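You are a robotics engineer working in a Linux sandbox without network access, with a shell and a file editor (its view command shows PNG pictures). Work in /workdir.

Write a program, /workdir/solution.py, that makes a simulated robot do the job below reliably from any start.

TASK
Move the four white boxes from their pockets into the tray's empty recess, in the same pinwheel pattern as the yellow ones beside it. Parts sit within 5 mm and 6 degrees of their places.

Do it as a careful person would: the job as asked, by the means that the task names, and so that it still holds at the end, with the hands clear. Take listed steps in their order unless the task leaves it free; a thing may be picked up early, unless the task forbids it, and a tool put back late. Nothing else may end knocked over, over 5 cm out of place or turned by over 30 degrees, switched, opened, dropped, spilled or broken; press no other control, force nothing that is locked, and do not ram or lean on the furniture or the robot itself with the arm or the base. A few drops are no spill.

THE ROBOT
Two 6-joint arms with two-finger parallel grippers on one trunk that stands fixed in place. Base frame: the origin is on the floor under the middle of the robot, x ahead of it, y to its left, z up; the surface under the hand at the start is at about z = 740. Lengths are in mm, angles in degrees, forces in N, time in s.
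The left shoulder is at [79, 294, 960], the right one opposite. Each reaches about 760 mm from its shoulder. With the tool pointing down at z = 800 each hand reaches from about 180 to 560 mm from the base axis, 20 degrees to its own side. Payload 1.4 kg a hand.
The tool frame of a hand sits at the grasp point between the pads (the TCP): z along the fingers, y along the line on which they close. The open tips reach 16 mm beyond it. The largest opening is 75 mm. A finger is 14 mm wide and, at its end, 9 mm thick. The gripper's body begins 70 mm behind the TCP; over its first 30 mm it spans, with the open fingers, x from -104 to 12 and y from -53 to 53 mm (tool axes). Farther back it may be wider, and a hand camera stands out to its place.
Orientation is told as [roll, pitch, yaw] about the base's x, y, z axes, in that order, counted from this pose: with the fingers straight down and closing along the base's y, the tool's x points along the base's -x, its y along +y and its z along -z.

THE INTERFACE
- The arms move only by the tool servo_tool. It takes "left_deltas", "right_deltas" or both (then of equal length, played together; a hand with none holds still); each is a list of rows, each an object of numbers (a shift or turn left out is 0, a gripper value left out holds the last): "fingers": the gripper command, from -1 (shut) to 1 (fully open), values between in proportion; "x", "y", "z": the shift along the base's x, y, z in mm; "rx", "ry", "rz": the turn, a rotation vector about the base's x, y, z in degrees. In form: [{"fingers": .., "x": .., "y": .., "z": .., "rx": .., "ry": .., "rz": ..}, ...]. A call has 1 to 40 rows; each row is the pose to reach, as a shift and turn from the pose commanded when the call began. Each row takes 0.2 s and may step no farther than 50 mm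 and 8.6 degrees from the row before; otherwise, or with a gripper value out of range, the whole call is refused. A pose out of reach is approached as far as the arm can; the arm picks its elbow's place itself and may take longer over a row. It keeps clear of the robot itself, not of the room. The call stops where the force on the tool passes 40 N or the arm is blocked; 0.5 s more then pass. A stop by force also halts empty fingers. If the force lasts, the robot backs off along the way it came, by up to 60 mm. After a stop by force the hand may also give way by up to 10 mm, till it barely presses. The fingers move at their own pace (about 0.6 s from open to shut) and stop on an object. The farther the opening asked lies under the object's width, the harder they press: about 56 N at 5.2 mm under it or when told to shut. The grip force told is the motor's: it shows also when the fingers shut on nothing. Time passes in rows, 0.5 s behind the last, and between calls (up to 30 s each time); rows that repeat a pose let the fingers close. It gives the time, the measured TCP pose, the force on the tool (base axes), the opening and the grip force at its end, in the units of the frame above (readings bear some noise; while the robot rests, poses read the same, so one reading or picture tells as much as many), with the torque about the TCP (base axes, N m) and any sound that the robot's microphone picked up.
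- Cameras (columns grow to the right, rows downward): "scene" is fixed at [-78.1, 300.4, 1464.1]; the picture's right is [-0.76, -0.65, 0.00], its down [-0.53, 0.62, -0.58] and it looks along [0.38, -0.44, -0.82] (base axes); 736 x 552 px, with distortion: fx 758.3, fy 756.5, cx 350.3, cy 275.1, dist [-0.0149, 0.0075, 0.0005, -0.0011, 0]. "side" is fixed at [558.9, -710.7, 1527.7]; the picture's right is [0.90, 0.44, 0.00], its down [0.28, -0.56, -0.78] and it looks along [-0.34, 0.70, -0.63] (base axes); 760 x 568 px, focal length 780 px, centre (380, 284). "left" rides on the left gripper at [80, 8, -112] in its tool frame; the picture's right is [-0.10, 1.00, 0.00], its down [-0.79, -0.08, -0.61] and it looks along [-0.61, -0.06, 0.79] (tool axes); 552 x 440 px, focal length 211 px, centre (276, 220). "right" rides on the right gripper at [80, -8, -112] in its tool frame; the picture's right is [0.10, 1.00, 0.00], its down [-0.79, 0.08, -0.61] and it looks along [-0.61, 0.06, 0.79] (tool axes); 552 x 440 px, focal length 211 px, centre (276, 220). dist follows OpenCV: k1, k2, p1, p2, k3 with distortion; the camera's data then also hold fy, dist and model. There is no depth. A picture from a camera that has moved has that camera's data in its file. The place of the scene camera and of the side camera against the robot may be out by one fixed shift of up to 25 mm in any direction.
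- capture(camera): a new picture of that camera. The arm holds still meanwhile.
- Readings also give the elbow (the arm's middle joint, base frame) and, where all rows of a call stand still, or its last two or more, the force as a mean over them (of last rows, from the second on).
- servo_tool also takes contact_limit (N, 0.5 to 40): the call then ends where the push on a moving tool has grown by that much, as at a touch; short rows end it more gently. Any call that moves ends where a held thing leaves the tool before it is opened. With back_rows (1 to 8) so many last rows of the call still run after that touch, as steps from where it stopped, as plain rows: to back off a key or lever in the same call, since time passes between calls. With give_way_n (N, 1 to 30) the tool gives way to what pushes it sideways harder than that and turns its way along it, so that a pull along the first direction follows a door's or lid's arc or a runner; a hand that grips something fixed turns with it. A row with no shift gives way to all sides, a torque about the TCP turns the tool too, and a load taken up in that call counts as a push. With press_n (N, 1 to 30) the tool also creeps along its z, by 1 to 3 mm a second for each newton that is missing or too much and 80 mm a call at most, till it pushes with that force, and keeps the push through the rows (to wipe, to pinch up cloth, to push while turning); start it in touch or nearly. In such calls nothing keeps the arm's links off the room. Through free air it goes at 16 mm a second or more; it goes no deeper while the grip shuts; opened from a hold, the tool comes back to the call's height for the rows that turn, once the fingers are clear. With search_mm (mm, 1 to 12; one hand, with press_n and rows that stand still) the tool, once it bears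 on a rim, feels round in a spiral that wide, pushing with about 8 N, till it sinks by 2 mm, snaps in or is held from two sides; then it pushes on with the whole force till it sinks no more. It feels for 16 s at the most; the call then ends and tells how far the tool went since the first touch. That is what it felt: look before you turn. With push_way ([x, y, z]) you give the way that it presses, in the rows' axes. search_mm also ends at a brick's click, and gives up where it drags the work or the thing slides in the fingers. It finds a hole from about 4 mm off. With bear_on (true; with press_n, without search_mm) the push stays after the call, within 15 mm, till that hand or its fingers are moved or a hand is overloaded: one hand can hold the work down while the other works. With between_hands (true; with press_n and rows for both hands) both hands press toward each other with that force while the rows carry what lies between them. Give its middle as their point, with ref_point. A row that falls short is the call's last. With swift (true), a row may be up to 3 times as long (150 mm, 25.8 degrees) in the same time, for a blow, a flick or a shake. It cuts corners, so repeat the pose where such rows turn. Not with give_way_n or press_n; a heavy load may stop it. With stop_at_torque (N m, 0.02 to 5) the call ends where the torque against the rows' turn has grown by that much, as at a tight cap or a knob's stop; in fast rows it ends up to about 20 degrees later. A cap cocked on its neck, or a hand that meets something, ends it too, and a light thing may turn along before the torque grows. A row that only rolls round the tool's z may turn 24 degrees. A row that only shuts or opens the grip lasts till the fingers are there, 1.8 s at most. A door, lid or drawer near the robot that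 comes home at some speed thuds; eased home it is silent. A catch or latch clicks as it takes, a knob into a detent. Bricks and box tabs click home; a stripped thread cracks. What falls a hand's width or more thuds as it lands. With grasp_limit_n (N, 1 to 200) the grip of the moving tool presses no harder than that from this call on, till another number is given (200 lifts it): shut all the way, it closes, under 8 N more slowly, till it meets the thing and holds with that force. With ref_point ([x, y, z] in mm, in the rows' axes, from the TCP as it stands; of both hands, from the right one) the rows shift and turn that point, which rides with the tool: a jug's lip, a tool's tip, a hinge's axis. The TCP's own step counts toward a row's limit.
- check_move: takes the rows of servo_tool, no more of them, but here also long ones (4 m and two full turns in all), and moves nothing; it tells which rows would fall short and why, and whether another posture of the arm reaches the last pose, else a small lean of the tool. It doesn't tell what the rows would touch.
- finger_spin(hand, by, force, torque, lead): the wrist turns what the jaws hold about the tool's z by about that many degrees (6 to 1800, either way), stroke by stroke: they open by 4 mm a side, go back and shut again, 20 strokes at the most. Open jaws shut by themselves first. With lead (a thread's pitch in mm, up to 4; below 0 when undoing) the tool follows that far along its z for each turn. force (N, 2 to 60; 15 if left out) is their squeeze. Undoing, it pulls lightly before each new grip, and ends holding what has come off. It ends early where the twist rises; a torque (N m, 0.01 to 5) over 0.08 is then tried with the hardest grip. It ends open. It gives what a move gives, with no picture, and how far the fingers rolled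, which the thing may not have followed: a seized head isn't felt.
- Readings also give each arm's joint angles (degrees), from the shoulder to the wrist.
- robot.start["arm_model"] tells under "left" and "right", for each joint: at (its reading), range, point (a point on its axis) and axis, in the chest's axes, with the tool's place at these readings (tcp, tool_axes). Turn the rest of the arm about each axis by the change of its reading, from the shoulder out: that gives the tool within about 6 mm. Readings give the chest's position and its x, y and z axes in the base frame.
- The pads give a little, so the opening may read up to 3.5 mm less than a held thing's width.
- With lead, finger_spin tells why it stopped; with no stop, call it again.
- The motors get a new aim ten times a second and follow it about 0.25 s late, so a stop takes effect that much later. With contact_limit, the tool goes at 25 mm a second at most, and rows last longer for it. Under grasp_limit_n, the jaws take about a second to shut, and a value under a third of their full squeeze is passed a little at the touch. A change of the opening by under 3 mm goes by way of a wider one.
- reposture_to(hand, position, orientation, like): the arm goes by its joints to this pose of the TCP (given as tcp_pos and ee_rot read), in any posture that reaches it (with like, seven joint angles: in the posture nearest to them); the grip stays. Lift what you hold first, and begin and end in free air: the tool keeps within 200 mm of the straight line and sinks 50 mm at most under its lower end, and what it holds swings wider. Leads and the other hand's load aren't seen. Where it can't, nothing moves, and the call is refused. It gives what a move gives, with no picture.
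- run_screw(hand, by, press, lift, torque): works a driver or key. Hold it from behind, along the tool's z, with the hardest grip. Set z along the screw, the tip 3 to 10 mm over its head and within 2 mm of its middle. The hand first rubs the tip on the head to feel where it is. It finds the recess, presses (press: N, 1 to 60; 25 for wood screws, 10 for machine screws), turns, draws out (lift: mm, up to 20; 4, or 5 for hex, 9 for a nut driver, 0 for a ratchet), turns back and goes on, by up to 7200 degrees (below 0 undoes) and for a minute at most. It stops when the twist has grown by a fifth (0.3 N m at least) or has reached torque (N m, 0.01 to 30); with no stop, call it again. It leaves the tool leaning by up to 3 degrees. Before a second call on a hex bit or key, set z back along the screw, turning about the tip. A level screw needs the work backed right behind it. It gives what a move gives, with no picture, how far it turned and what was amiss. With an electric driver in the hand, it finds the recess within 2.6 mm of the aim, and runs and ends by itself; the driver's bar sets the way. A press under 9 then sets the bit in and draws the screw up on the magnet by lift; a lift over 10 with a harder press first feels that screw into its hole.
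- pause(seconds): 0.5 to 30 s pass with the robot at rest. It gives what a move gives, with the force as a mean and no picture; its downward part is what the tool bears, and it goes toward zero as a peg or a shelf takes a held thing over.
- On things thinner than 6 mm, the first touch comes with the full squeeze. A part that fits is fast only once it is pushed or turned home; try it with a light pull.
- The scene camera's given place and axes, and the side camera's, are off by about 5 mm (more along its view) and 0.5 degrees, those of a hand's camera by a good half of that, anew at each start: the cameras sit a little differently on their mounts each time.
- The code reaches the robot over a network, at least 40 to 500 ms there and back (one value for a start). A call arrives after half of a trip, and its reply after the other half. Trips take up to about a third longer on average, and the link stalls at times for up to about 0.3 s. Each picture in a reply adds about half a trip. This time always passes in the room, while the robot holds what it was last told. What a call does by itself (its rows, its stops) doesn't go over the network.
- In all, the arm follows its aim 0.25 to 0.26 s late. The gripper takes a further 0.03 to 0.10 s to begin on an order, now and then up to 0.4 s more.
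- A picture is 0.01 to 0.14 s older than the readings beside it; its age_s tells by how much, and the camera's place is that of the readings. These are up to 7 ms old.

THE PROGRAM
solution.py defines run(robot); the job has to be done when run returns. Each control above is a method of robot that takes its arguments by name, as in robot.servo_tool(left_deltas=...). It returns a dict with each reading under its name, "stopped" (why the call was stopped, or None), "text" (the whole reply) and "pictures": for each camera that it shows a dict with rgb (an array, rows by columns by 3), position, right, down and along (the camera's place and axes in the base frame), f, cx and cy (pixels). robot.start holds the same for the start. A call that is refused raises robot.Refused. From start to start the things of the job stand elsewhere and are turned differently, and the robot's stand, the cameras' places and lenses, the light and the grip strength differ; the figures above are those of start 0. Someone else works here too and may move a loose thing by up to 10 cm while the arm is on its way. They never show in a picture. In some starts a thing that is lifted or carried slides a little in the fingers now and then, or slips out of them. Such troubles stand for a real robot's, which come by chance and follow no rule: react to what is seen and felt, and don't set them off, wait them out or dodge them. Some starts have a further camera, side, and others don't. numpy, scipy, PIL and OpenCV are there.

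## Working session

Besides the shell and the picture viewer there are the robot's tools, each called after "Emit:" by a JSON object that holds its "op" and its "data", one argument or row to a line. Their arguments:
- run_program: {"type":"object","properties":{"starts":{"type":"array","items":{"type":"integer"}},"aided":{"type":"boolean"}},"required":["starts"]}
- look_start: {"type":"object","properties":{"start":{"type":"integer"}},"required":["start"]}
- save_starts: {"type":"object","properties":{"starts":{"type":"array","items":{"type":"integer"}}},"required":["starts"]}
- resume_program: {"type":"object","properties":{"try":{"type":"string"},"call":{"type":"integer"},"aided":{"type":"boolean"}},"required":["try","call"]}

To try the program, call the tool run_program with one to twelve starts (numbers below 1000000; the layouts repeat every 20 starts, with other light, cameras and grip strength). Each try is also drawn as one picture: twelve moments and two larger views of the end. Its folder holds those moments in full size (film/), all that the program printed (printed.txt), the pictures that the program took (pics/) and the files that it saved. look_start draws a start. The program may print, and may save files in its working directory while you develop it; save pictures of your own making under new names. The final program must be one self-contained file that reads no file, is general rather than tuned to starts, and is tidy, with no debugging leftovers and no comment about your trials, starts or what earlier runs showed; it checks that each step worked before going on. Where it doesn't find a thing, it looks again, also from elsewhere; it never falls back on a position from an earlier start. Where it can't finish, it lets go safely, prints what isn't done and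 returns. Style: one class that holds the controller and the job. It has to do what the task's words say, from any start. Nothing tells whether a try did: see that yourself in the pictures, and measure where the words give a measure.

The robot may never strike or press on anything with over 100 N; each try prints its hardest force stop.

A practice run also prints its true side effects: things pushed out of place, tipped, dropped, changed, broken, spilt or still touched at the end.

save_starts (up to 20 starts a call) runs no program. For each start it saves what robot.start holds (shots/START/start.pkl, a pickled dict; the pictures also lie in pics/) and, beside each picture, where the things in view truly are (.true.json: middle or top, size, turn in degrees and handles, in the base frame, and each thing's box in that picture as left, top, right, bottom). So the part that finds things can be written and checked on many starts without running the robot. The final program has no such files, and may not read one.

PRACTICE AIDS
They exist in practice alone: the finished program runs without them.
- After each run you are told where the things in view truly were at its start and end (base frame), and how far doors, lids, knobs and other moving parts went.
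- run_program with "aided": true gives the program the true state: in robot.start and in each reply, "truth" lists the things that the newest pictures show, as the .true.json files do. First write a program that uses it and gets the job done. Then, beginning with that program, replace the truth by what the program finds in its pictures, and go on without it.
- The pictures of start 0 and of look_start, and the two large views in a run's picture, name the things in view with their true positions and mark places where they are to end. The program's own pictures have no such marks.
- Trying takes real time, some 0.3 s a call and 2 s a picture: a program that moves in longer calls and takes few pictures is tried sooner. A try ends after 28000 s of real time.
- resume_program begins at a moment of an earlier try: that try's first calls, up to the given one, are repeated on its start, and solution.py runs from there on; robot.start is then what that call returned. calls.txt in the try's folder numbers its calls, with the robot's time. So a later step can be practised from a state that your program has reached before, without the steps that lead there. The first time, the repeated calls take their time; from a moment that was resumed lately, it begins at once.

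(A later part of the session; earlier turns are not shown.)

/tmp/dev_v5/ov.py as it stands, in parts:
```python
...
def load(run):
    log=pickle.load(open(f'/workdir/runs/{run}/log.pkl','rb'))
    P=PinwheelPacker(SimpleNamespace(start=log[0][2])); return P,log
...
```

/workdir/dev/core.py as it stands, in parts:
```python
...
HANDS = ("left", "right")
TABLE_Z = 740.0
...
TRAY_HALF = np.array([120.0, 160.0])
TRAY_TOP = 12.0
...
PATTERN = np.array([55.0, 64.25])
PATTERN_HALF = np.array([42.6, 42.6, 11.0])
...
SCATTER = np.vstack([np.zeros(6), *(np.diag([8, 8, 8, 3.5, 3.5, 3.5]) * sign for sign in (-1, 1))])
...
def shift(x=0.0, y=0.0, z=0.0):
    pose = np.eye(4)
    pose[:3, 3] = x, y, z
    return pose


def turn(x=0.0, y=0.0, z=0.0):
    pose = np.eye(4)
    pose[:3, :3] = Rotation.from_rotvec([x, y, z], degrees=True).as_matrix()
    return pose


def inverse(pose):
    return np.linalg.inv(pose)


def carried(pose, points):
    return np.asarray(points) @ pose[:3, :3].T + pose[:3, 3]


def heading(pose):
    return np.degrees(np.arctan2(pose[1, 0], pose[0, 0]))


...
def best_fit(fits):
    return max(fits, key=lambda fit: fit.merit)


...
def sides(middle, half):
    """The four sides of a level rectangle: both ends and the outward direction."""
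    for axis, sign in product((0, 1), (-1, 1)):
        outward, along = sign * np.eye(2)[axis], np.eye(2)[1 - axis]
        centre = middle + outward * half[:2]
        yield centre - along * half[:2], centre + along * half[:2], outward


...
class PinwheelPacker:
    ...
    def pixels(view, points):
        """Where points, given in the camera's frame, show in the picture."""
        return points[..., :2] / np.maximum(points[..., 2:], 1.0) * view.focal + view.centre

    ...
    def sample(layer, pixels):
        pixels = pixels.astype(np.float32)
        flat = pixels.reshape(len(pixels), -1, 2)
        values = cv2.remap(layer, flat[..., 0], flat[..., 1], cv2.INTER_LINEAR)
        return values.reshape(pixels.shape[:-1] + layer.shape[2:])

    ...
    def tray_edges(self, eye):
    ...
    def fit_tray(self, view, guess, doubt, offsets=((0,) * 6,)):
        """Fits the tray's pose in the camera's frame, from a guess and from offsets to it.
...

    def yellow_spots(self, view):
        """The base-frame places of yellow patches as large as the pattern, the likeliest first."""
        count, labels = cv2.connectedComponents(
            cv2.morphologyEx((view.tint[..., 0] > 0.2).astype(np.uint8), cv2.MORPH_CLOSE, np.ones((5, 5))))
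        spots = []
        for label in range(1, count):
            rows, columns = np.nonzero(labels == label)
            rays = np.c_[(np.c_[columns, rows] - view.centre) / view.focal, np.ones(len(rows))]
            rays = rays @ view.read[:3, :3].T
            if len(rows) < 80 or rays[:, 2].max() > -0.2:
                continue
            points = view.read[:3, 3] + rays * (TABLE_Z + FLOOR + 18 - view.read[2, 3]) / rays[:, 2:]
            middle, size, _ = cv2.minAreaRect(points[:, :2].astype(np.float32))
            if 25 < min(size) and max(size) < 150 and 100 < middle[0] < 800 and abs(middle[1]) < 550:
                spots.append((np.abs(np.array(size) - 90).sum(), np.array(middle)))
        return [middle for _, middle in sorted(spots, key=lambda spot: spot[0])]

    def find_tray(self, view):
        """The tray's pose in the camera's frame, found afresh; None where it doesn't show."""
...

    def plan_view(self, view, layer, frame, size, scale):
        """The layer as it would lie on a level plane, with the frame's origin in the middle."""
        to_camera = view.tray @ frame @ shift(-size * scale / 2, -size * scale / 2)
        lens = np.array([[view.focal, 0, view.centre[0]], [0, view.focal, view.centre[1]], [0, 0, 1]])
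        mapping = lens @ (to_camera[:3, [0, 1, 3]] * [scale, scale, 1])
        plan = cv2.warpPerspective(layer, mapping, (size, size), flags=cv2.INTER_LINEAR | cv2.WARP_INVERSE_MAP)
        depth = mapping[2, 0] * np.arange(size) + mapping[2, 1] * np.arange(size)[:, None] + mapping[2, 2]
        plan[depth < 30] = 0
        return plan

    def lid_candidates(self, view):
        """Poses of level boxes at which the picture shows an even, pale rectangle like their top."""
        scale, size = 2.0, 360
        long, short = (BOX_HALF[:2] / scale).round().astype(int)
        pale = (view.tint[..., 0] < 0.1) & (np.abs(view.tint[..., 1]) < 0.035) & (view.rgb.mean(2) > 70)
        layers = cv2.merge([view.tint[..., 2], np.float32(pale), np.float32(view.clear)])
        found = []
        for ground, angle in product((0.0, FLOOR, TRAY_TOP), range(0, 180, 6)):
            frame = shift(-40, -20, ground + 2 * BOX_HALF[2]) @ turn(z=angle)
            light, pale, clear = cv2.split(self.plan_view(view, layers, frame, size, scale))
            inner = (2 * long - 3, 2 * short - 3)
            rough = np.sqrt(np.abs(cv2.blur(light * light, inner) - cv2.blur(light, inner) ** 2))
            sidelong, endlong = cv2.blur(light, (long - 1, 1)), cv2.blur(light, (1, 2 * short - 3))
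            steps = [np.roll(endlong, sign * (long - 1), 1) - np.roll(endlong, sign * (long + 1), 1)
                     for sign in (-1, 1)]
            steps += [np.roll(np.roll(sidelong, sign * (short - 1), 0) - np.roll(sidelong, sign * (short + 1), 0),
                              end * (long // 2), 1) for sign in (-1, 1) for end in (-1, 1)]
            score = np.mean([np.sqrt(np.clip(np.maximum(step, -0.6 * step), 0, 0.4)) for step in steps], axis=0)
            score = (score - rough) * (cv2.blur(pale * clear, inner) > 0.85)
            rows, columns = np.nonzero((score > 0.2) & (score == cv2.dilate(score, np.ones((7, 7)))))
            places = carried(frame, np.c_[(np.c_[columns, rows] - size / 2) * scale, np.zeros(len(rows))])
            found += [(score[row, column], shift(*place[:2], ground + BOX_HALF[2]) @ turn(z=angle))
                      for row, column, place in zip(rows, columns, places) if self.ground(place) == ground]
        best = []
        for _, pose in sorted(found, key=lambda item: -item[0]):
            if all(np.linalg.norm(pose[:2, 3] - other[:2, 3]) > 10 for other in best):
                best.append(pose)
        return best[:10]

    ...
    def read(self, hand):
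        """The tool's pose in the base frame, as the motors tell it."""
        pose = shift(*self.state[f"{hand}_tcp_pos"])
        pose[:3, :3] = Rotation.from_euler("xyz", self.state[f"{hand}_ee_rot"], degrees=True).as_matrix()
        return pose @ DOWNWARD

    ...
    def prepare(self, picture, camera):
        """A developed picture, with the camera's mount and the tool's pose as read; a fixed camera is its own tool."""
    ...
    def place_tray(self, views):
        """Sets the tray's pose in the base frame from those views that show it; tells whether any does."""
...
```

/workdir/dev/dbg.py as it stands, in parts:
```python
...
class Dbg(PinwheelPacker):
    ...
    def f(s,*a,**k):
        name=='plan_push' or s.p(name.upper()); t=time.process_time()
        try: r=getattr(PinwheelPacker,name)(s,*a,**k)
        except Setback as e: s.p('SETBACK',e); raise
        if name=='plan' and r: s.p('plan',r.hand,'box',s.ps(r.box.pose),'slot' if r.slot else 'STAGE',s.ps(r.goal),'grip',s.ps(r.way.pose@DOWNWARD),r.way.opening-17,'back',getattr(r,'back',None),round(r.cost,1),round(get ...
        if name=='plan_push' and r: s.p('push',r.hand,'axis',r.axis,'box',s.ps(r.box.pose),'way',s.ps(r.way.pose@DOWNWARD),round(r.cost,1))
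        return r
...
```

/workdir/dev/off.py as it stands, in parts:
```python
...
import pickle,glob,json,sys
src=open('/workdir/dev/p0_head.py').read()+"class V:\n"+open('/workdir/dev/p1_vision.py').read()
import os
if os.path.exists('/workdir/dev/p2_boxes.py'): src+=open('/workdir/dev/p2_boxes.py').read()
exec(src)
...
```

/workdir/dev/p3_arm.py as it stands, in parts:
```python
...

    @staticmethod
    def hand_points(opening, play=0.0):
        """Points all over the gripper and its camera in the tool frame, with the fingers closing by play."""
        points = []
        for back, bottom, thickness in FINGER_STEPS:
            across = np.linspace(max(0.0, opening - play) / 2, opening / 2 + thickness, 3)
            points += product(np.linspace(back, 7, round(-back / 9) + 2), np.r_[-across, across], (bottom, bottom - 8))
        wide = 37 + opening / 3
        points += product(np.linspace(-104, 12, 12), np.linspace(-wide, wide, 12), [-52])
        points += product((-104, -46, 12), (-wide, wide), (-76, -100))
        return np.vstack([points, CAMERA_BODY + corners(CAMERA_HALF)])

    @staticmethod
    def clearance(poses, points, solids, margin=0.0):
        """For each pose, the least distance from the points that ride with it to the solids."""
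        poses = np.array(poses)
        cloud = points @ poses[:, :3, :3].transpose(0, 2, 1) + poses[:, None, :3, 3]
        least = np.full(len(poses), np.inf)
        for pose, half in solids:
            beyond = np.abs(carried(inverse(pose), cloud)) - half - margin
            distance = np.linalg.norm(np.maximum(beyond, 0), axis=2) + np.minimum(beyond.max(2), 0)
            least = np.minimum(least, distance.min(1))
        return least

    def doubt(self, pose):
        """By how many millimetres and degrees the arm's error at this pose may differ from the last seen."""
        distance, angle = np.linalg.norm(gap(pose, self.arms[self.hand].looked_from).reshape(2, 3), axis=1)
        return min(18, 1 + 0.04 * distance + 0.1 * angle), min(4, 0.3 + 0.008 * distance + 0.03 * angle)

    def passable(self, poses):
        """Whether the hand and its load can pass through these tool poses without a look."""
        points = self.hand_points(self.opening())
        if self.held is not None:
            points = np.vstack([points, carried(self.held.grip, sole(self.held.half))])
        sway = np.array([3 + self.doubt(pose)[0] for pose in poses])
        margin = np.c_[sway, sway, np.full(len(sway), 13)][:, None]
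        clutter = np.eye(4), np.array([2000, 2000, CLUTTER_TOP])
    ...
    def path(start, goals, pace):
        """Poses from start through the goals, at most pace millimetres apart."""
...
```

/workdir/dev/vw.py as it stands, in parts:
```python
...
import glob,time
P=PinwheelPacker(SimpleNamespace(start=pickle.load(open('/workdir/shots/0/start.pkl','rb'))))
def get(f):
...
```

```bash
cd /workdir/dev; cat ov.py; cat dbg.py; cat mk.sh; ls ../runs/020_start155 ../runs/020_start155/pics | head -30
```

```text
"""overlay: python3 ov.py run call call ... -> /tmp/ov.png"""
import pickle,sys
from core import *
np.set_printoptions(precision=2,suppress=True,linewidth=220)
def load(run):
    log=pickle.load(open(f'/workdir/runs/{run}/log.pkl','rb'))
    P=PinwheelPacker(SimpleNamespace(start=log[0][2])); return P,log
def view_of(P,log,i):
    r=log[i][2]; d=r['dbg']; h=d['hand']; P.hand=h; P.arms[h].mount=d['mount']; P.tray=d['base']
    v=P.develop(r['pictures'][h]); v.tray=d["tray"]; v.mount=d["mount"]; P.mask_gripper(v,d['opening']); return v
def wire(P,v,im,pose,half,col,k):
    c=corners(half); u=P.pixels(v,carried(pose,c))
    for a in range(8):
        for b in (1,2,4):
            if not a&b: cv2.line(im,*[tuple((((u[j]+.5)*k-.5)*16).astype(int).tolist()) for j in (a,a|b)],col,1,cv2.LINE_AA,4)
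def truth(log,i):
    t0=[t for t in log[0][2]['truth'] if t['name']=='pallet tray'][0]['centre']
    return [(np.array(t['centre'])-[t0[0],t0[1],740],t) for t in log[i][2].get('truth',[]) if t['name']=='pallet box']
if __name__=='__main__':
    P,log=load(sys.argv[1]); ims=[]; args=sys.argv[2:]; k=3; raw='raw' in args; full='full' in args
    for i in [int(a) for a in args if a.isdigit()]:
        v=view_of(P,log,i); r=log[i][2]
        if full: k=1 if len(args)>5 else 2
        im=cv2.resize(r['pictures'][P.hand]['rgb'][...,::-1],None,fx=k,fy=k,interpolation=cv2.INTER_CUBIC)
        if not raw:
            for (pose,sh,n),half,held in r.get('fits',[])[-(12 if full else 3):]: wire(P,v,im,v.tray@pose,half,(0,0,255),k)
            for u in P.pixels(v,carried(v.tray,P.tray_edges(inverse(v.tray)[:3,3])[:,:3])):
                if abs(u).max()<2000: cv2.circle(im,tuple((((u+.5)*k-.5)*16).astype(int).tolist()),14,(255,0,0),-1,cv2.LINE_AA,4)
        if not full: im=im[130*k:290*k,170*k:380*k]
        im=im.copy(); cv2.putText(im,str(i),(5,20),0,.7,(0,255,255),2); ims.append(im)
    if len(ims)%2 and len(ims)>1: ims.append(ims[0]*0)
    cv2.imwrite('/tmp/ov.png',ims[0] if len(ims)==1 else np.vstack([np.hstack(ims[j:j+2]) for j in range(0,len(ims),2)]))
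import pickle, time, traceback
FAULT='drop'
class Rec:
    def __init__(s,r,log): s._r=r; s._log=log; s.start=r.start; s.Refused=r.Refused; log.append(('start',{},dict(r.start)))
    def __getattr__(s,n):
        f=getattr(s._r,n)
        def g(**kw):
            r=f(**kw); s._log.append((n,kw,dict(r))); return r
        return g
class Dbg(PinwheelPacker):
    def __init__(s,robot):
        s.log=[]; s.faults=0; s.rng=np.random.default_rng(int(robot.start['pictures']['scene']['rgb'].sum())); s.out=open('trace.txt','w'); s.ft=[]; s.fits=[]; super().__init__(Rec(robot,s.log))
    def chance(s,rows):
        n=sum(s.occupant(x) is not None for x in s.slots)
        return (0,0.15,0.3,0.4)[n]*(1 if len(rows)>8 else 0.3)
    def p(s,*a):
        with np.printoptions(precision=1,suppress=True,linewidth=200,floatmode='fixed'): print(f'{len(s.log)-1:3d}',' '.join(' '.join(str(x).split()) for x in a),file=s.out,flush=True)
    def ps(s,T): return np.r_[T[:3,3],rotation_vector(turn(z=-heading(T))@T)[:2],heading(T)]
    def servo(s,rows,**o):
        if FAULT=='drop' and s.held is not None and s.faults<2 and s.held.pose[2,3]>30 and 'x' in rows[0] and s.rng.random()<s.chance(rows):
            s.faults+=1; k=s.rng.integers(len(rows)*2//3,len(rows)); s.p('INJECT drop',k,len(rows))
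            rows=rows[:min(k+1,30)]; rows=rows+[dict(rows[-1],fingers=float(2*(s.held.width+14)/75-1))]*3+[dict(rows[-1],fingers=-1.0)]*4
        if FAULT=='tray' and s.faults<2 and len(rows)>8 and s.boxes and s.rng.random()<0.15:
            s.faults+=1; d=s.rng.uniform(-60,60,2); a=s.rng.uniform(-12,12); s.p('INJECT tray',d,a)
            before=s.tray; s.tray=shift(*d)@s.tray@turn(z=a)
            for b in s.boxes:
                if not s.ground(b.pose[:3,3]): b.pose=inverse(s.tray)@before@b.pose
        try: super().servo(rows,**o)
        finally:
            r=s.log[-1][2]; h=s.hand
            if h+'_opening' in r: s.p('mv',h[0],len(rows),np.array([rows[-1].get(k,0) for k in ('x','y','z','rx','ry','rz')]),'->',s.ps(s.tool()@DOWNWARD),'F',np.array(r[h+'_contact_force']),'op',r[h+'_opening'],r['stopped'] or '','t',r['clock'])
    def fit_tray(s,*a):
        r=super().fit_tray(*a); s.ft.append(r); return r
    def look(s):
        s.ft=[]; v=super().look(); ft=([f for f in s.ft if f.pose is v.tray] or [SimpleNamespace(share=-max(f.share for f in s.ft),count=0)])[0]; a=s.arms[s.hand]; s.log[-1][2]['dbg']=dict(tray=v.tray,mount=a.mount,hand=s.hand,opening=s.opening(),boxes=[(b.pose.copy(),b.half,b is s.held) for b in s.boxes],base=s.tray,anchor=s.held and s.held.first_grip)
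        s.p('look',f'{ft.share:.2f}',ft.count,'tool',s.ps(s.tool()@DOWNWARD),'err',a.error); s.fits=[]; s.ft=[]; return v
    def fit_box(s,view,box,*a,**k):
        r=super().fit_box(view,box,*a,**k); s.fits.append(r); return r
    def tell(s,box,tag,*more):
        r=([f for f in s.fits if f.pose is box.pose] or s.fits[-1:])[0]
        s.log[-1][2].setdefault('fits',[]).append(((box.pose.copy(),r.share,r.count),box.half,box is s.held))
        tr=s.log[-1][2].get('truth'); e=''
        if tr:
            t0=[t for t in s.robot.start['truth'] if t['name']=='pallet tray'][0]['centre']; W=[(np.array(t['centre'])-[t0[0],t0[1],740],t) for t in tr if t['name']=='pallet box']
            if W: w,t=min(W,key=lambda w:np.linalg.norm(w[0]-box.pose[:3,3])); e=f"true {w.astype(int)} {t['yaw']} {t['tilt']}"
        s.p('  '+tag,s.ps(box.pose),f'{r.share:.2f}',r.count,*more,e)
    def refit(s,view,box,*a):
        r=super().refit(view,box,*a); s.tell(box,'box' if r else 'NOBOX'); return r
    def watch_held(s):
        r=super().watch_held(); s.fits.sort(key=lambda f:f.merit); s.tell(s.held,'held',gap(r,s.tool()@s.held.first_grip),'strain',s.strain); return r
    def spot_boxes(s,view):
        n=len(s.boxes); super().spot_boxes(view)
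        for b in s.boxes[n:]: s.tell(b,'new' if b.half is BOX_HALF else 'newSIDE')
def _wrap(name):
    def f(s,*a,**k):
        name=='plan_push' or s.p(name.upper()); t=time.process_time()
        try: r=getattr(PinwheelPacker,name)(s,*a,**k)
        except Setback as e: s.p('SETBACK',e); raise
        if name=='plan' and r: s.p('plan',r.hand,'box',s.ps(r.box.pose),'slot' if r.slot else 'STAGE',s.ps(r.goal),'grip',s.ps(r.way.pose@DOWNWARD),r.way.opening-17,'back',getattr(r,'back',None),round(r.cost,1),round(getattr(r,'later',0),1),f'{time.process_time()-t:.1f}s')
        if name=='plan_push' and r: s.p('push',r.hand,'axis',r.axis,'box',s.ps(r.box.pose),'way',s.ps(r.way.pose@DOWNWARD),round(r.cost,1))
        return r
    setattr(Dbg,name,f)
for n in ('survey','plan','pick','place','release','inspect','set_aside','set_down','let_go','recover','follow_tray','push_home','plan_push'):
    if hasattr(PinwheelPacker,n): _wrap(n)
def run(robot):
    d=Dbg(robot)
    try: d.run()
    except Exception: traceback.print_exc(); d.p(traceback.format_exc())
    finally: pickle.dump(d.log,open('log.pkl','wb'))
cd /workdir/dev; cat p0_head.py p0_init.py p1_vision.py p2_boxes.py p3_arm.py p4_look.py p5_job.py > core.py
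if [ "$1" = final ]; then cat core.py p6_tail.py > ../solution.py; else cat core.py dbg.py > ../solution.py; fi
python3 -m py_compile ../solution.py
../runs/020_start155:
calls.txt
film
film.png
log.pkl
pics
printed.txt
solution.py
trace.txt

../runs/020_start155/pics:
000_left.json
000_left.png
000_right.json
000_right.png
000_scene.json
000_scene.png
000_side.json
000_side.png
004_left.json
004_left.png
008_left.json
008_left.png
011_left.json
011_left.png
012_left.json
012_left.png
014_left.json
014_left.png
017_left.json
```

```bash
cd /workdir/dev; export OMP_NUM_THREADS=1 OPENBLAS_NUM_THREADS=1; cat > t22.py <<'E'
import sys,pickle,glob,time
from core import *
np.set_printoptions(precision=1,suppress=True,linewidth=220)
from multiprocessing import Pool
def one(f):
    st=pickle.load(open(f,'rb')); st=st[0][2] if isinstance(st,list) else st
    P=PinwheelPacker(SimpleNamespace(start=st)); out=[]
    tr=[t for t in st.get('truth',[]) if t['name']=='pallet tray']
    views={c:P.prepare(p,c) for c,p in st['pictures'].items()}
    ok=P.place_tray(views)
    s=f"{f.split('/')[-2]} tray {P.tray[:2,3]} {heading(P.tray):.1f} true {tr[0]['centre'] if tr else None}"
    for c,v in views.items():
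        if v.tray is None: s+=f' | {c} -'; continue
        fit=P.fit_tray(v,v.tray,(2,1)); T=v.tool_read@v.mount@v.tray
        s+=f" | {c} {fit.share:.2f} {fit.count} "+(f"{P.arms[c].error}" if c in HANDS else f"{T[:3,3]}")
    return s
if __name__=='__main__':
    for s in Pool(8).map(one,sys.argv[1:]): print(s)
E
nproc; python3 t22.py ../runs/0{17,18,19,20}_*/log.pkl 2>&1 | cut -c1-260; cp ../runs/020_start155/pics/000_right.png /tmp/a.png
```

```text
1
017_start102 tray [382.8  61.9] -0.1 true [377.0, 60.0, 767.0] | scene 0.75 291 [390.4  62.  746. ] | right 0.88 321 [ 7.5 -1.2 -1.  -2.1  0.6  1.2] | left 0.88 317 [ 4.5  2.2  1.9  1.1 -2.   0.3] | side 0.80 348 [387.4  61.7 746. ]
017_start107 tray [377.9 -28.3] -0.2 true [377.0, -40.0, 767.0] | scene - | right 0.72 320 [ 0.  13.6  3.5  0.2 -3.3 -0.8] | left 0.81 303 [-2.1 -1.  -2.9 -2.3 -4.7  7. ] | side 0.50 240 [370.2 -28.3 749. ]
017_start108 tray [384.5 -39.7] 0.4 true [377.0, -40.0, 767.0] | scene 0.77 234 [395.8 -41.3 750.2] | right 0.86 391 [ 7.9  0.1  1.5 -0.3 -1.2 -3.6] | left 0.80 318 [ 4.8 -4.9 -1.  -0.8 -2.8 -1.7] | side 0.56 264 [389.3 -39.6 746.5]
017_start11 tray [427.1 118.4] -0.2 true [427.0, 110.0, 767.0] | scene 0.73 318 [427.9 124.4 745.8] | right 0.80 305 [ 3.8 -0.4  2.1 -2.1  2.4 -6.2] | left 0.75 268 [ 0.8 11.4  0.9  0.3 -0.2 -2. ] | side 0.52 238 [428.2 118.1 742.2]
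017_start110 tray [418.7 -88.5] 0.3 true [427.0, -90.0, 767.0] | scene 0.61 223 [412.8 -89.5 749.7] | right 0.63 259 [-4.8 -1.   5.1 -3.   1.7  2.6] | left 0.48 174 [-30.7  39.8  16.9  -0.1  -0.2   3.4] | side 0.71 335 [413.9 -87.3 747.3]
017_start12 tray [476.  106.8] 0.2 true [477.0, 110.0, 767.0] | scene 0.83 343 [471.1 112.1 732.9] | right - | left 0.80 299 [0.  0.  0.8 0.2 0.5 1.9] | side 0.69 303 [476.4 102.1 746.6]
018_start123 tray [421.2   8.7] -0.1 true [427.0, 10.0, 767.0] | scene 0.77 300 [417.2  15.9 745. ] | right 0.75 287 [-4.  -2.1  1.4 -0.7  0.9  3. ] | left 0.69 255 [-5.7  2.1 -1.   0.4 -0.5 -1.7] | side 0.78 360 [415.4   6.6 746. ]
018_start125 tray [470.8 -41. ] 0.2 true [477.0, -40.0, 767.0] | scene 0.74 351 [464.7 -41.6 734.5] | right 0.73 269 [-4.1 -7.4  4.3 -1.5  4.1  2.8] | left 0.79 269 [-3.5  6.5 -2.7  3.2  0.7  3.3] | side 0.74 280 [467.3 -40.3 748.4]
018_start126 tray [519.5 -41.2] -0.2 true [527.0, -40.0, 767.0] | scene 0.78 293 [511.1 -45.6 743.9] | right 0.78 234 [-7.6  0.2  1.2 -1.7 -0.9 -3.4] | left 0.78 205 [-2.4 -4.1  0.8  2.5 -2.2 -0.9] | side 0.78 363 [517.2 -40.9 741.4]
018_start129 tray [376.9 -94.3] 0.3 true [377.0, -90.0, 767.0] | scene 0.78 365 [374.2 -98.5 738.4] | right 0.75 309 [ 1.7 -4.9  1.5 -1.2 -4.6  1. ] | left 0.78 284 [-4.8 -4.1 -2.  -1.3  1.5  3.6] | side 0.58 267 [ 378.6 -104.4  754.7]
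018_start13 tray [476.5 -42.2] 0.2 true [477.0, -40.0, 767.0] | scene 0.75 295 [480.6 -48.6 747.6] | right 0.83 302 [ 0.8 -3.8  0.4 -0.2  1.3  0.8] | left 0.86 247 [-0.8 -5.3  2.8  0.9 -1.5 -0.8] | side 0.86 396 [475.2 -45.9 741. ]
018_start14 tray [375.8   4.3] -0.2 true [377.0, 10.0, 767.0] | scene 0.51 244 [374.9   1.8 747.3] | right 0.78 315 [ -0.9 -11.    1.   -1.6   2.6   1.9] | left 0.69 271 [-2.1 -2.6  1.4  0.5  0.7  1.1] | side 0.48 228 [369.3  -0.9 742.2]
018_start15 tray [428.8 104.2] 0.3 true [427.0, 110.0, 767.0] | scene 0.66 249 [417.5  99.3 744.3] | right 0.76 327 [ 0.   0.   1.3  1.  -3.2 -0.9] | left 0.75 310 [-1.  -4.1  3.9 -1.4  1.3 -1.5] | side -
018_start16 tray [422.5 112.9] -0.0 true [427.0, 110.0, 767.0] | scene 0.84 242 [421.  118.9 748.2] | right 0.77 308 [-2.3 -2.2  2.3 -1.5  2.1  1. ] | left 0.80 282 [-1.5 10.9 -1.   1.1  0.6 -3.1] | side 0.46 206 [418.  110.6 748.8]
018_start18 tray [475.9 -30. ] -0.3 true [477.0, -40.0, 767.0] | scene 0.85 258 [473.7 -29.7 749.1] | right - | left 0.84 278 [ 0.  14.1  1.8  0.3  1.1 -0.9] | side 0.86 365 [483.4 -30.  746.9]
018_start19 tray [480.6 -35.9] 0.1 true [477.0, -40.0, 767.0] | scene - | right 0.85 324 [ 5.5  0.   4.9 -3.9  0.2  0.9] | left 0.81 283 [ 0.  -3.2  1.7 -2.3 -0.8 -2.4] | side 0.88 400 [485.3 -42.9 749.7]
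019_start140 tray [376.1 108.4] 0.2 true [377.0, 110.0, 767.0] | scene - | right 0.82 314 [ 0.  -7.3  2.  -0.5  1.9  0.9] | left 0.84 360 [-3.9  0.   2.5 -0.7  0.8  2.5] | side 0.78 359 [364.9  98.6 748.3]
019_start141 tray [372.3   7.1] -0.0 true [377.0, 10.0, 767.0] | scene 0.65 300 [368.   -0.9 743.6] | right 0.82 362 [-4.2 -7.7  3.1 -1.6  2.8 -1.5] | left 0.81 324 [-5.5  0.6  0.8  0.3  0.6 -0.9] | side 0.66 312 [354.4   7.7 746.6]
019_start143 tray [420.9   3. ] 0.3 true [427.0, 10.0, 767.0] | scene 0.76 358 [416.4   1.8 747.3] | right 0.68 279 [-4.4 -9.3  1.9  0.   0.8  4. ] | left 0.71 243 [-5.9 -1.2 -3.3 -0.3 -0.6 -2.1] | side 0.77 354 [415.5  -3.6 747.1]
019_start144 tray [475.9 -37.7] 1.3 true [477.0, -40.0, 767.0] | scene 0.50 229 [491.5 -37.1 753.8] | right 0.66 264 [ 3.8 -3.   5.7  0.2  1.9  3.6] | left 0.71 183 [1.6 0.6 6.4 2.4 1.6 0.7] | side 0.71 295 [477.5 -50.1 748. ]
019_start146 tray [530.5 -45.6] 0.2 true [527.0, -40.0, 767.0] | scene 0.73 296 [538.8 -52.7 748.3] | right 0.78 258 [ 4.2 -5.7  6.8 -1.4 -0.6 -2.7] | left 0.83 252 [ 4.5 -7.2  0.6  2.4 -2.4 -0.7] | side 0.72 327 [534.7 -51.2 750.5]
019_start147 tray [378.9 -33.3] 0.2 true [377.0, -40.0, 767.0] | scene - | right 0.85 374 [ 2.5  7.2  2.6  0.4 -3.7 -0. ] | left 0.81 302 [-2.5 -7.2 -1.4 -2.1 -4.7  7.6] | side -
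020_start143 tray [420.9   3. ] 0.3 true [427.0, 10.0, 767.0] | scene 0.76 359 [416.4   1.8 747.3] | right 0.68 279 [-4.5 -9.4  1.8  0.1  0.7  4. ] | left 0.72 244 [-5.8 -1.2 -3.3 -0.3 -0.6 -2.2] | side 0.77 354 [415.5  -3.6 747.1]
020_start150 tray [423.7 -88.3] 0.3 true [427.0, -90.0, 767.0] | scene 0.69 246 [417.6 -91.1 740.9] | right 0.77 294 [-1.3 -2.8  2.3 -2.9  0.7  2.2] | left 0.44 154 [-26.1  40.9  16.5  -0.3  -0.4   3.5] | side 0.69 292 [422.5 -78.9 754.9]
020_start151 tray [431.  104.4] -0.0 true [427.0, 110.0, 767.0] | scene 0.47 216 [442.2  92.2 748.6] | right 0.53 192 [ 15.8 -60.5   0.6   6.9   4.6  -2.8] | left 0.76 276 [ 3.7 -2.6  1.9  0.6 -0.7 -1.7] | side 0.82 323 [434.7 101.8 743.7]
020_start152 tray [472.6 102.9] 0.0 true [477.0, 110.0, 767.0] | scene 0.85 285 [472.6  92.5 739.4] | right - | left 0.79 295 [-3.6 -3.3  1.9  0.1  0.3  1.8] | side 0.85 327 [472.6 102.9 743.8]
020_start155 tray [418.2 104.3] 0.0 true [427.0, 110.0, 767.0] | scene - | right 0.54 245 [42.9  0.   0.8  1.1 -3.5 -1.4] | left 0.74 296 [-10.1  -2.8   1.9  -1.8   1.1  -1.4] | side 0.57 270 [418.2 101.6 741.1]
020_start157 tray [373.5  54. ] 0.1 true [377.0, 60.0, 767.0] | scene 0.49 230 [367.6  54.7 745.1] | right 0.77 339 [-1.8 -9.8  3.9 -0.8  1.5 -1.6] | left 0.65 253 [-2.5  1.7 -1.2  4.   1.2  2. ] | side 0.57 270 [371.7  53.2 744.4]
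```

```bash
cd /workdir/dev; export OMP_NUM_THREADS=1 OPENBLAS_NUM_THREADS=1; cat > t23.py <<'E'
import sys,pickle
from core import *
ims=[]
for run,c in (('020_start155','right'),('020_start151','right'),('020_start150','left'),('018_start18','right')):
    st=pickle.load(open(f'../runs/{run}/log.pkl','rb'))[0][2]
    P=PinwheelPacker(SimpleNamespace(start=st)); v=P.prepare(st['pictures'][c],c); T=P.find_tray(v)
    im=st['pictures'][c]['rgb'][...,::-1].copy()
    if T is not None:
        for u in P.pixels(v,carried(T,P.tray_edges(inverse(T)[:3,3])[:,:3])):
            if abs(u).max()<2000: cv2.circle(im,tuple((u*16).astype(int).tolist()),14,(0,0,255),-1,cv2.LINE_AA,4)
    ims.append(im)
cv2.imwrite('/tmp/ov.png',np.vstack([np.hstack(ims[:2]),np.hstack(ims[2:])]))
E
python3 t23.py
```

```text
(no output)
```

View /tmp/ov.png

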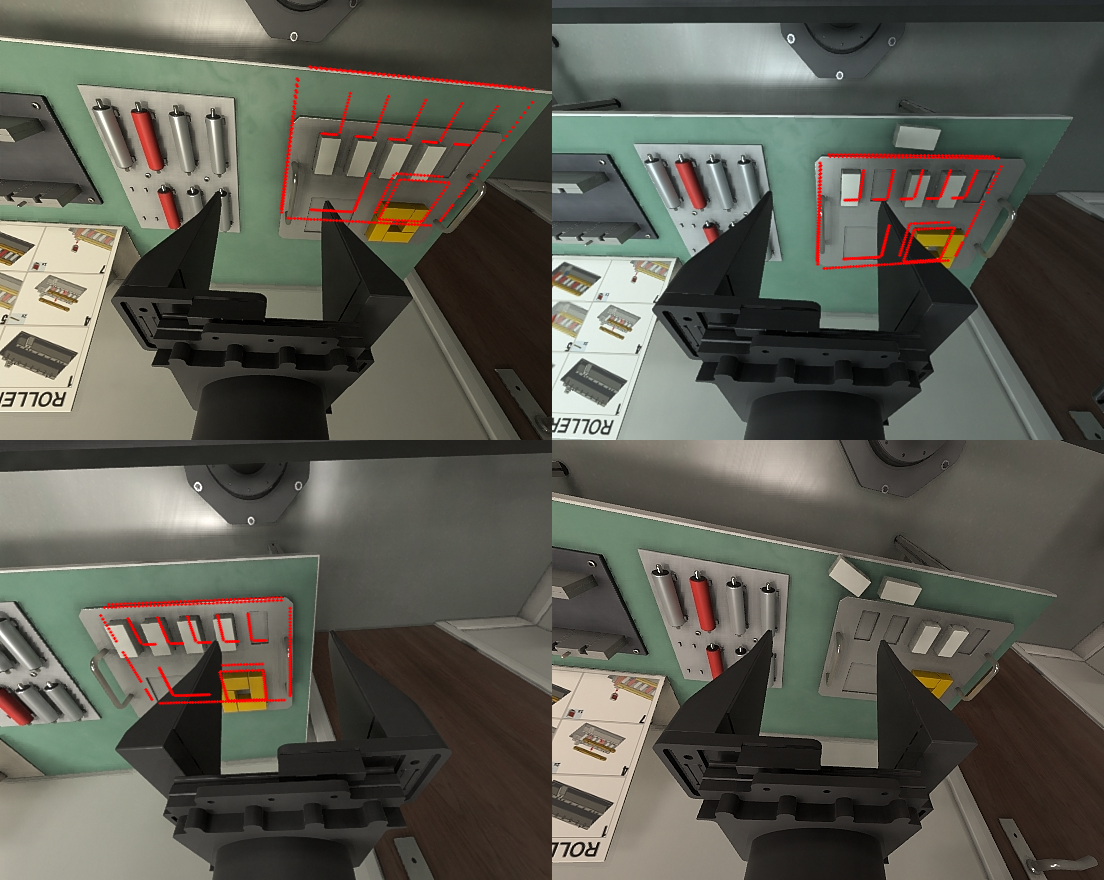

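```bash
cd /workdir/dev; export OMP_NUM_THREADS=1 OPENBLAS_NUM_THREADS=1; cp -r /workdir/dev /tmp/dev_v6; ls ../shots | head -40; ls ../runs | wc -l; cat > t24.py <<'E'
import sys,pickle,glob,time
from core import *
np.set_printoptions(precision=2,suppress=True,linewidth=220)
def colours(P,view,pose):
    def seen(points,layer):
        pts=carried(pose,points); spot=P.pixels(view,pts)[None]
        ok=(P.sample(view.clear,spot)[0]>0)&(pts[:,2]>25)
        return P.sample(view.tint,spot)[0,ok,layer]
    def ring(mid,half,z,n=15):
        r=np.vstack([np.linspace(a,b,n) for a,b,_ in sides(mid,half)]); return np.c_[r,np.full(len(r),z)]
    out=seen(ring(np.zeros(2),TRAY_HALF+14,0),1)>0.04
    ins=seen(ring(np.zeros(2),TRAY_HALF-10,TRAY_TOP),1)>0.04
    yel=seen(ring(PATTERN,PATTERN_HALF[:2]-7,29),0)>0.15
    m=lambda a:a.mean() if len(a) else -1
    return np.array([m(out),m(ins),m(yel)]),len(yel)
def one(f):
    st=pickle.load(open(f,'rb')); st=st[0][2] if isinstance(st,list) else st
    P=PinwheelPacker(SimpleNamespace(start=st))
    tr=[t for t in st.get('truth',[]) if t['name']=='pallet tray']
    if not tr:
        import json
        j=json.load(open(f.replace('start.pkl','pics/000_scene.true.json'))); j=j if isinstance(j,list) else j['things']
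        tr=[t for t in j if t['name']=='pallet tray']
    c0=np.array(tr[0]['centre'][:2])
    for c,p in st['pictures'].items():
        v=P.prepare(p,c); T=P.find_tray(v)
        if T is None: print(f.split('/')[-2],c,'none'); continue
        fit=P.fit_tray(v,T,(2,1))
        place=v.tool_read[:2,3]-inverse(v.mount@T)[:2,3] if c in HANDS else (v.read@T)[:2,3]
        e=np.linalg.norm(place-c0)
        print(f.split('/')[-2],c,f'{fit.share:.2f} {fit.count}',*colours(P,v,T),f'{e:.0f}','BAD' if e>25 else '',flush=True)
for f in sys.argv[1:]: one(f)
E
time python3 t24.py ../runs/020*/log.pkl ../runs/017*/log.pkl ../shots/20[0-5]/start.pkl 2>&1 | tail -80
```

```text
0
1
10
11
12
13
14
15
16
17
18
19
2
200
201
202
203
204
205
206
207
208
209
210
211
212
213
214
215
216
217
218
219
3
4
5
6
7
8
9
61
020_start143 scene 0.76 359 [0.73 0.   1.  ] 60 13 
020_start143 right 0.68 279 [0.65 0.   1.  ] 30 2 
020_start143 left 0.72 244 [0.73 0.   1.  ] 60 7 
020_start143 side 0.77 354 [0.55 0.   1.  ] 60 18 
020_start150 scene 0.69 246 [0.93 0.   1.  ] 51 9 
020_start150 right 0.77 294 [0.96 0.   1.  ] 31 4 
020_start150 left 0.44 154 [0.63 0.   1.  ] 51 46 BAD
020_start150 side 0.69 292 [0.73 0.   1.  ] 60 12 
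020_start151 scene 0.47 216 [0.47 0.   0.4 ] 60 23 
020_start151 right 0.53 192 [0.62 0.04 1.  ] 29 56 BAD
020_start151 left 0.76 276 [0.91 0.   1.  ] 51 3 
020_start151 side 0.82 323 [0.98 0.   1.  ] 60 11 
020_start152 scene 0.85 285 [0.92 0.   1.  ] 56 18 
020_start152 right none
020_start152 left 0.79 295 [0.85 0.   1.  ] 60 4 
020_start152 side 0.85 327 [0.96 0.   1.  ] 60 8 
020_start155 scene none
020_start155 right 0.54 245 [0.36 0.37 0.45] 60 52 BAD
020_start155 left 0.74 296 [0.96 0.   1.  ] 56 3 
020_start155 side 0.57 270 [0.74 0.   1.  ] 60 12 
020_start157 scene 0.49 230 [0.66 0.   0.83] 60 11 
020_start157 right 0.77 339 [0.96 0.   1.  ] 60 4 
020_start157 left 0.65 253 [0.98 0.   1.  ] 40 8 
020_start157 side 0.57 270 [0.7 0.  1. ] 60 9 
017_start102 scene 0.75 291 [0.68 0.   1.  ] 58 14 
017_start102 right 0.88 321 [0.96 0.   1.  ] 31 4 
017_start102 left 0.88 317 [1. 0. 1.] 52 2 
017_start102 side 0.80 348 [0.75 0.   1.  ] 60 11 
017_start107 scene none
017_start107 right 0.72 320 [0.93 0.   1.  ] 60 2 
017_start107 left 0.81 303 [0.93 0.   1.  ] 60 13 
017_start107 side 0.50 240 [0.68 0.   0.45] 60 13 
017_start108 scene 0.77 234 [0.73 0.   1.  ] 44 19 
017_start108 right 0.86 391 [0.93 0.   1.  ] 60 1 
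017_start108 left 0.80 318 [0.92 0.   1.  ] 60 5 
017_start108 side 0.56 264 [0.22 0.   1.  ] 60 12 
017_start11 scene 0.73 318 [0.75 0.   1.  ] 60 14 
017_start11 right 0.80 305 [0.92 0.   1.  ] 39 10 
017_start11 left 0.75 268 [0.91 0.   1.  ] 45 3 
017_start11 side 0.52 238 [0.47 0.   0.45] 60 8 
017_start110 scene 0.61 223 [0.87 0.   1.  ] 52 14 
017_start110 right 0.63 259 [0.81 0.   1.  ] 56 3 
017_start110 left 0.48 174 [0.64 0.   1.  ] 35 45 BAD
017_start110 side 0.71 335 [0.81 0.   0.73] 60 13 
017_start12 scene 0.83 343 [0.94 0.   1.  ] 60 6 
017_start12 right none
017_start12 left 0.80 299 [0.85 0.   1.  ] 60 4 
017_start12 side 0.69 303 [0.6 0.  1. ] 60 8 
200 scene 0.74 342 [0.74 0.   1.  ] 60 19 
200 right 0.70 284 [0.94 0.   1.  ] 45 4 
200 left 0.71 265 [0.86 0.   1.  ] 60 4 
200 side none
201 scene 0.61 290 [0.55 0.   0.42] 60 18 
201 right 0.75 298 [0.82 0.   1.  ] 60 5 
201 left 0.79 304 [0.95 0.   1.  ] 60 3 
201 side 0.67 320 [0.73 0.   1.  ] 60 8 
202 scene 0.89 360 [0.96 0.   1.  ] 60 9 
202 right 0.76 290 [0.96 0.   1.  ] 32 2 
202 left 0.75 275 [0.96 0.   1.  ] 60 0 
202 side 0.77 362 [0.85 0.   1.  ] 60 14 
203 scene 0.67 311 [0.61 0.02 1.  ] 60 9 
203 right none
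203 left 0.71 263 [0.96 0.   1.  ] 60 3 
203 side 0.79 361 [0.8  0.03 1.  ] 60 13 
204 scene 0.68 229 [0.65 0.   1.  ] 60 18 
204 right 0.63 250 [0.77 0.   1.  ] 50 2 
204 left 0.71 242 [0.9 0.  1. ] 47 7 
204 side 0.68 251 [0.95 0.   1.  ] 60 9 
205 scene 0.76 269 [0.89 0.   1.  ] 55 15 
205 right 0.48 163 [0.6 0.  1. ] 18 36 BAD
205 left 0.82 253 [0.84 0.   1.  ] 36 7 
205 side 0.83 340 [0.89 0.   1.  ] 60 15 
real	7m37.145s
user	7m21.241s
sys	0m27.017s
```

```bash
cd /workdir/runs; cat 01[5-9]*/trace.txt 020*/trace.txt | awk '$2=="look"{s=$3; b=int(s*20)/20; h[b]++} END{for(k in h) print k,h[k]}' | sort -n; grep -H " look " 01[5-9]*/trace.txt 020*/trace.txt | awk '$4<0.62' | cut -c1-170 | head -60
```

```text
-0.9 1
-0.75 1
-0.65 1
-0.5 1
-0.4 1
-0.35 1
-0.3 1
0.55 2
0.6 19
0.65 47
0.7 184
0.75 395
0.8 475
0.85 555
0.9 567
0.95 415
1 57
017_start107/trace.txt: 13 look -0.67 0 tool [-120.0 -204.4 27.9 0.2 -5.0 60.7] err [ 0.3 12.6 4.9 0.4 -2.7 -0.6]
017_start107/trace.txt: 15 look -0.52 0 tool [-120.5 -204.1 28.0 0.3 -5.0 60.6] err [ 0.3 12.6 4.9 0.4 -2.7 -0.6]
019_start141/trace.txt:183 look -0.76 0 tool [-114.8 -191.8 28.0 -0.1 -9.9 63.4] err [ -3.1 -19.7 6.4 -3.5 4.8 0.2]
019_start147/trace.txt:101 look -0.90 0 tool [-119.8 -206.1 29.4 0.0 -10.0 61.0] err [ 1.8 5.3 7.2 0.4 -2.8 0.2]
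020_start155/trace.txt: 77 look -0.41 0 tool [-72.4 -7.7 74.2 -5.2 -17.2 91.3] err [42.9 0.0 0.8 1.1 -3.5 -1.4]
020_start155/trace.txt: 80 look -0.39 0 tool [ 23.6 -61.2 109.1 4.7 -22.7 -0.8] err [42.9 0.0 0.8 1.1 -3.5 -1.4]
020_start155/trace.txt: 98 look -0.31 0 tool [-35.5 -65.2 77.5 -0.4 -19.8 -2.1] err [42.9 -0.0 0.8 1.1 -3.5 -1.4]
```

```bash
cd /workdir/dev; export OMP_NUM_THREADS=1 OPENBLAS_NUM_THREADS=1; cat /tmp/pt.py; cat > /tmp/patch7.py <<'E'
import sys,re; sys.path.insert(0,'/tmp')
from pt import sub
f='/workdir/dev/p1_vision.py'; s=open(f).read()
a=s.index('    def yellow_spots'); 
s=s[:a]+'''    @staticmethod
    def plan_view(view, layer, frame, size, scale):
        """The layer as it would lie on the x-y plane of a frame, given in the camera's, with its origin in the middle."""
        to_camera = frame @ shift(-size * scale / 2, -size * scale / 2)
        lens = np.array([[view.focal, 0, view.centre[0]], [0, view.focal, view.centre[1]], [0, 0, 1]])
        mapping = lens @ (to_camera[:3, [0, 1, 3]] * [scale, scale, 1])
        plan = cv2.warpPerspective(layer, mapping, (size, size), flags=cv2.INTER_LINEAR | cv2.WARP_INVERSE_MAP)
        depth = mapping[2, 0] * np.arange(size) + mapping[2, 1] * np.arange(size)[:, None] + mapping[2, 2]
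        plan[depth < 30] = 0
        return plan

    def tray_guesses(self, view):
        """Poses in the camera's frame at which green mat around and yellow within look most like the tray."""
        def total(plan, half):
            return cv2.boxFilter(plan, -1, tuple(2 * np.round(half[:2] / scale).astype(int) + 1), normalize=False)

        scale, size = 5.0, 240
        green = np.clip(view.tint[..., 1] / 0.04 - 0.5, 0, 1) * view.clear
        yellow = np.float32(view.tint[..., 0] > 0.17) * view.clear
        found = []
        for angle in range(0, 360, 6):
            frame = inverse(view.read) @ shift(450, 0, TABLE_Z) @ turn(z=angle)
            mat = self.plan_view(view, green, frame @ shift(z=TRAY_TOP / 2), size, scale)
            pattern = self.plan_view(view, 1.5 * yellow - 0.5 * view.clear.astype(np.float32),
                                     frame @ shift(*PATTERN, 25), size, scale)
            score = total(mat, TRAY_HALF + 20) - 3 * total(mat, TRAY_HALF - 5) + 4 * total(pattern, PATTERN_HALF)
            _, most, _, spot = cv2.minMaxLoc(score)
            found.append((most, frame @ shift(*(np.array(spot) - size / 2) * scale)))
        peaks = [item for k, item in enumerate(found) if item[0] >= max(found[k - 1][0], found[(k + 1) % len(found)][0])]
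        return [pose for _, pose in sorted(peaks, key=lambda item: -item[0])[:3]]

    def find_tray(self, view):
        """The fit of the tray, found afresh wherever it stands."""
        first = best_fit(self.fit_tray(view, guess, (25, 5)) for guess in self.tray_guesses(view))
        return self.fit_tray(view, first.pose, (25, 5), SCATTER)
'''
open(f,'w').write(s)
f='/workdir/dev/p2_boxes.py'; s=open(f).read()
a=s.index('    def plan_view'); b=s.index('    def lid_candidates')
s=s[:a]+s[b:]
s=s.replace('self.plan_view(view, layers, frame, size, scale)','self.plan_view(view, layers, view.tray @ frame, size, scale)')
open(f,'w').write(s)
E
python3 /tmp/patch7.py; cat p0_head.py p0_init.py p1_vision.py p2_boxes.py p3_arm.py p4_look.py p5_job.py > core.py
cat > t24.py <<'E'
import sys,pickle,glob,time,json
from core import *
np.set_printoptions(precision=2,suppress=True,linewidth=220)
def one(f):
    st=pickle.load(open(f,'rb')); st=st[0][2] if isinstance(st,list) else st
    P=PinwheelPacker(SimpleNamespace(start=st))
    tr=[t for t in st.get('truth',[]) if t['name']=='pallet tray']
    if not tr:
        j=json.load(open(f.replace('start.pkl','pics/000_scene.true.json'))); j=j if isinstance(j,list) else j['things']
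        tr=[t for t in j if t['name']=='pallet tray']
    c0=np.array(tr[0]['centre'][:2]); s=f.split('/')[-2]; t=time.time()
    for c,p in st['pictures'].items():
        v=P.prepare(p,c); fit=P.find_tray(v); T=fit.pose
        place=v.tool_read[:2,3]-inverse(v.mount@T)[:2,3] if c in HANDS else (v.read@T)[:2,3]
        e=np.linalg.norm(place-c0)
        s+=f' | {c} {fit.share:.2f} {fit.count} e{e:.0f} h{heading(v.read@T):.0f} '+('BAD' if e>27 else '')
    print(s,f'{time.time()-t:.0f}s',flush=True)
for f in sys.argv[1:]: one(f)
E
time timeout 560 python3 t24.py ../runs/020*/log.pkl ../runs/017*/log.pkl ../shots/20[0-5]/start.pkl 2>&1 | tail -80
```

```text
def sub(f,a,b,n=1):
    s=open('/workdir/dev/'+f).read()
    assert s.count(a)==n, (f,a,s.count(a))
    open('/workdir/dev/'+f,'w').write(s.replace(a,b))
020_start143 | scene 0.76 360 e13 h0  | right 0.67 276 e2 h-4  | left 0.72 245 e7 h2  | side 0.77 354 e18 h0  26s
020_start150 | scene 0.69 246 e9 h0  | right 0.77 294 e4 h-2  | left 0.44 152 e46 h-3 BAD | side 0.69 293 e12 h-0  23s
020_start151 | scene 0.48 218 e23 h-0  | right 0.53 192 e56 h3 BAD | left 0.76 274 e3 h2  | side 0.82 323 e11 h-0  23s
020_start152 | scene 0.85 285 e18 h0  | right 0.78 192 e3 h-1  | left 0.79 296 e4 h-2  | side 0.85 329 e8 h0  21s
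020_start155 | scene 0.66 196 e8 h0  | right 0.45 188 e23 h1  | left 0.71 283 e3 h1  | side 0.56 266 e12 h0  26s
020_start157 | scene 0.49 230 e11 h0  | right 0.77 339 e4 h2  | left 0.67 260 e8 h-2  | side 0.57 271 e9 h-0  29s
017_start102 | scene 0.75 293 e14 h-0  | right 0.87 317 e4 h-1  | left 0.88 317 e2 h-1  | side 0.80 347 e11 h0  26s
017_start107 | scene 0.84 223 e18 h-0  | right 0.70 310 e2 h1  | left 0.81 303 e13 h-7  | side 0.50 236 e13 h-0  24s
017_start108 | scene 0.77 235 e19 h0  | right 0.86 391 e1 h4  | left 0.80 316 e5 h2  | side 0.56 264 e12 h0  27s
017_start11 | scene 0.73 318 e14 h-0  | right 0.81 306 e10 h6  | left 0.75 268 e3 h2  | side 0.52 239 e8 h-0  26s
017_start110 | scene 0.61 223 e14 h0  | right 0.66 271 e3 h-2  | left 0.74 212 e21 h-3  | side 0.70 334 e13 h0  25s
017_start12 | scene 0.83 343 e6 h0  | right 0.80 219 e2 h-1  | left 0.80 300 e4 h-2  | side 0.68 302 e8 h0  23s
200 | scene 0.74 342 e19 h0  | right 0.71 286 e4 h-1  | left 0.71 267 e4 h-2  | side 0.18 54 e865 h-150 BAD 25s
201 | scene 0.61 290 e18 h0  | right 0.75 298 e5 h1  | left 0.79 306 e3 h1  | side 0.67 317 e8 h-0  24s
202 | scene 0.89 361 e9 h0  | right 0.76 290 e2 h-1  | left 0.75 278 e0 h-0  | side 0.76 358 e14 h-0  25s
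203 | scene 0.67 313 e9 h-0  | right 0.67 245 e3 h-4  | left 0.71 263 e3 h2  | side 0.80 362 e13 h-0  25s
204 | scene 0.68 231 e18 h0  | right 0.56 221 e2 h-2  | left 0.71 242 e7 h1  | side 0.69 254 e9 h0  23s
205 | scene 0.76 269 e15 h-0  | right 0.56 187 e6 h-3  | left 0.82 253 e7 h-3  | side 0.83 340 e15 h-0  23s
real	7m28.881s
user	7m16.446s
sys	0m23.329s
```

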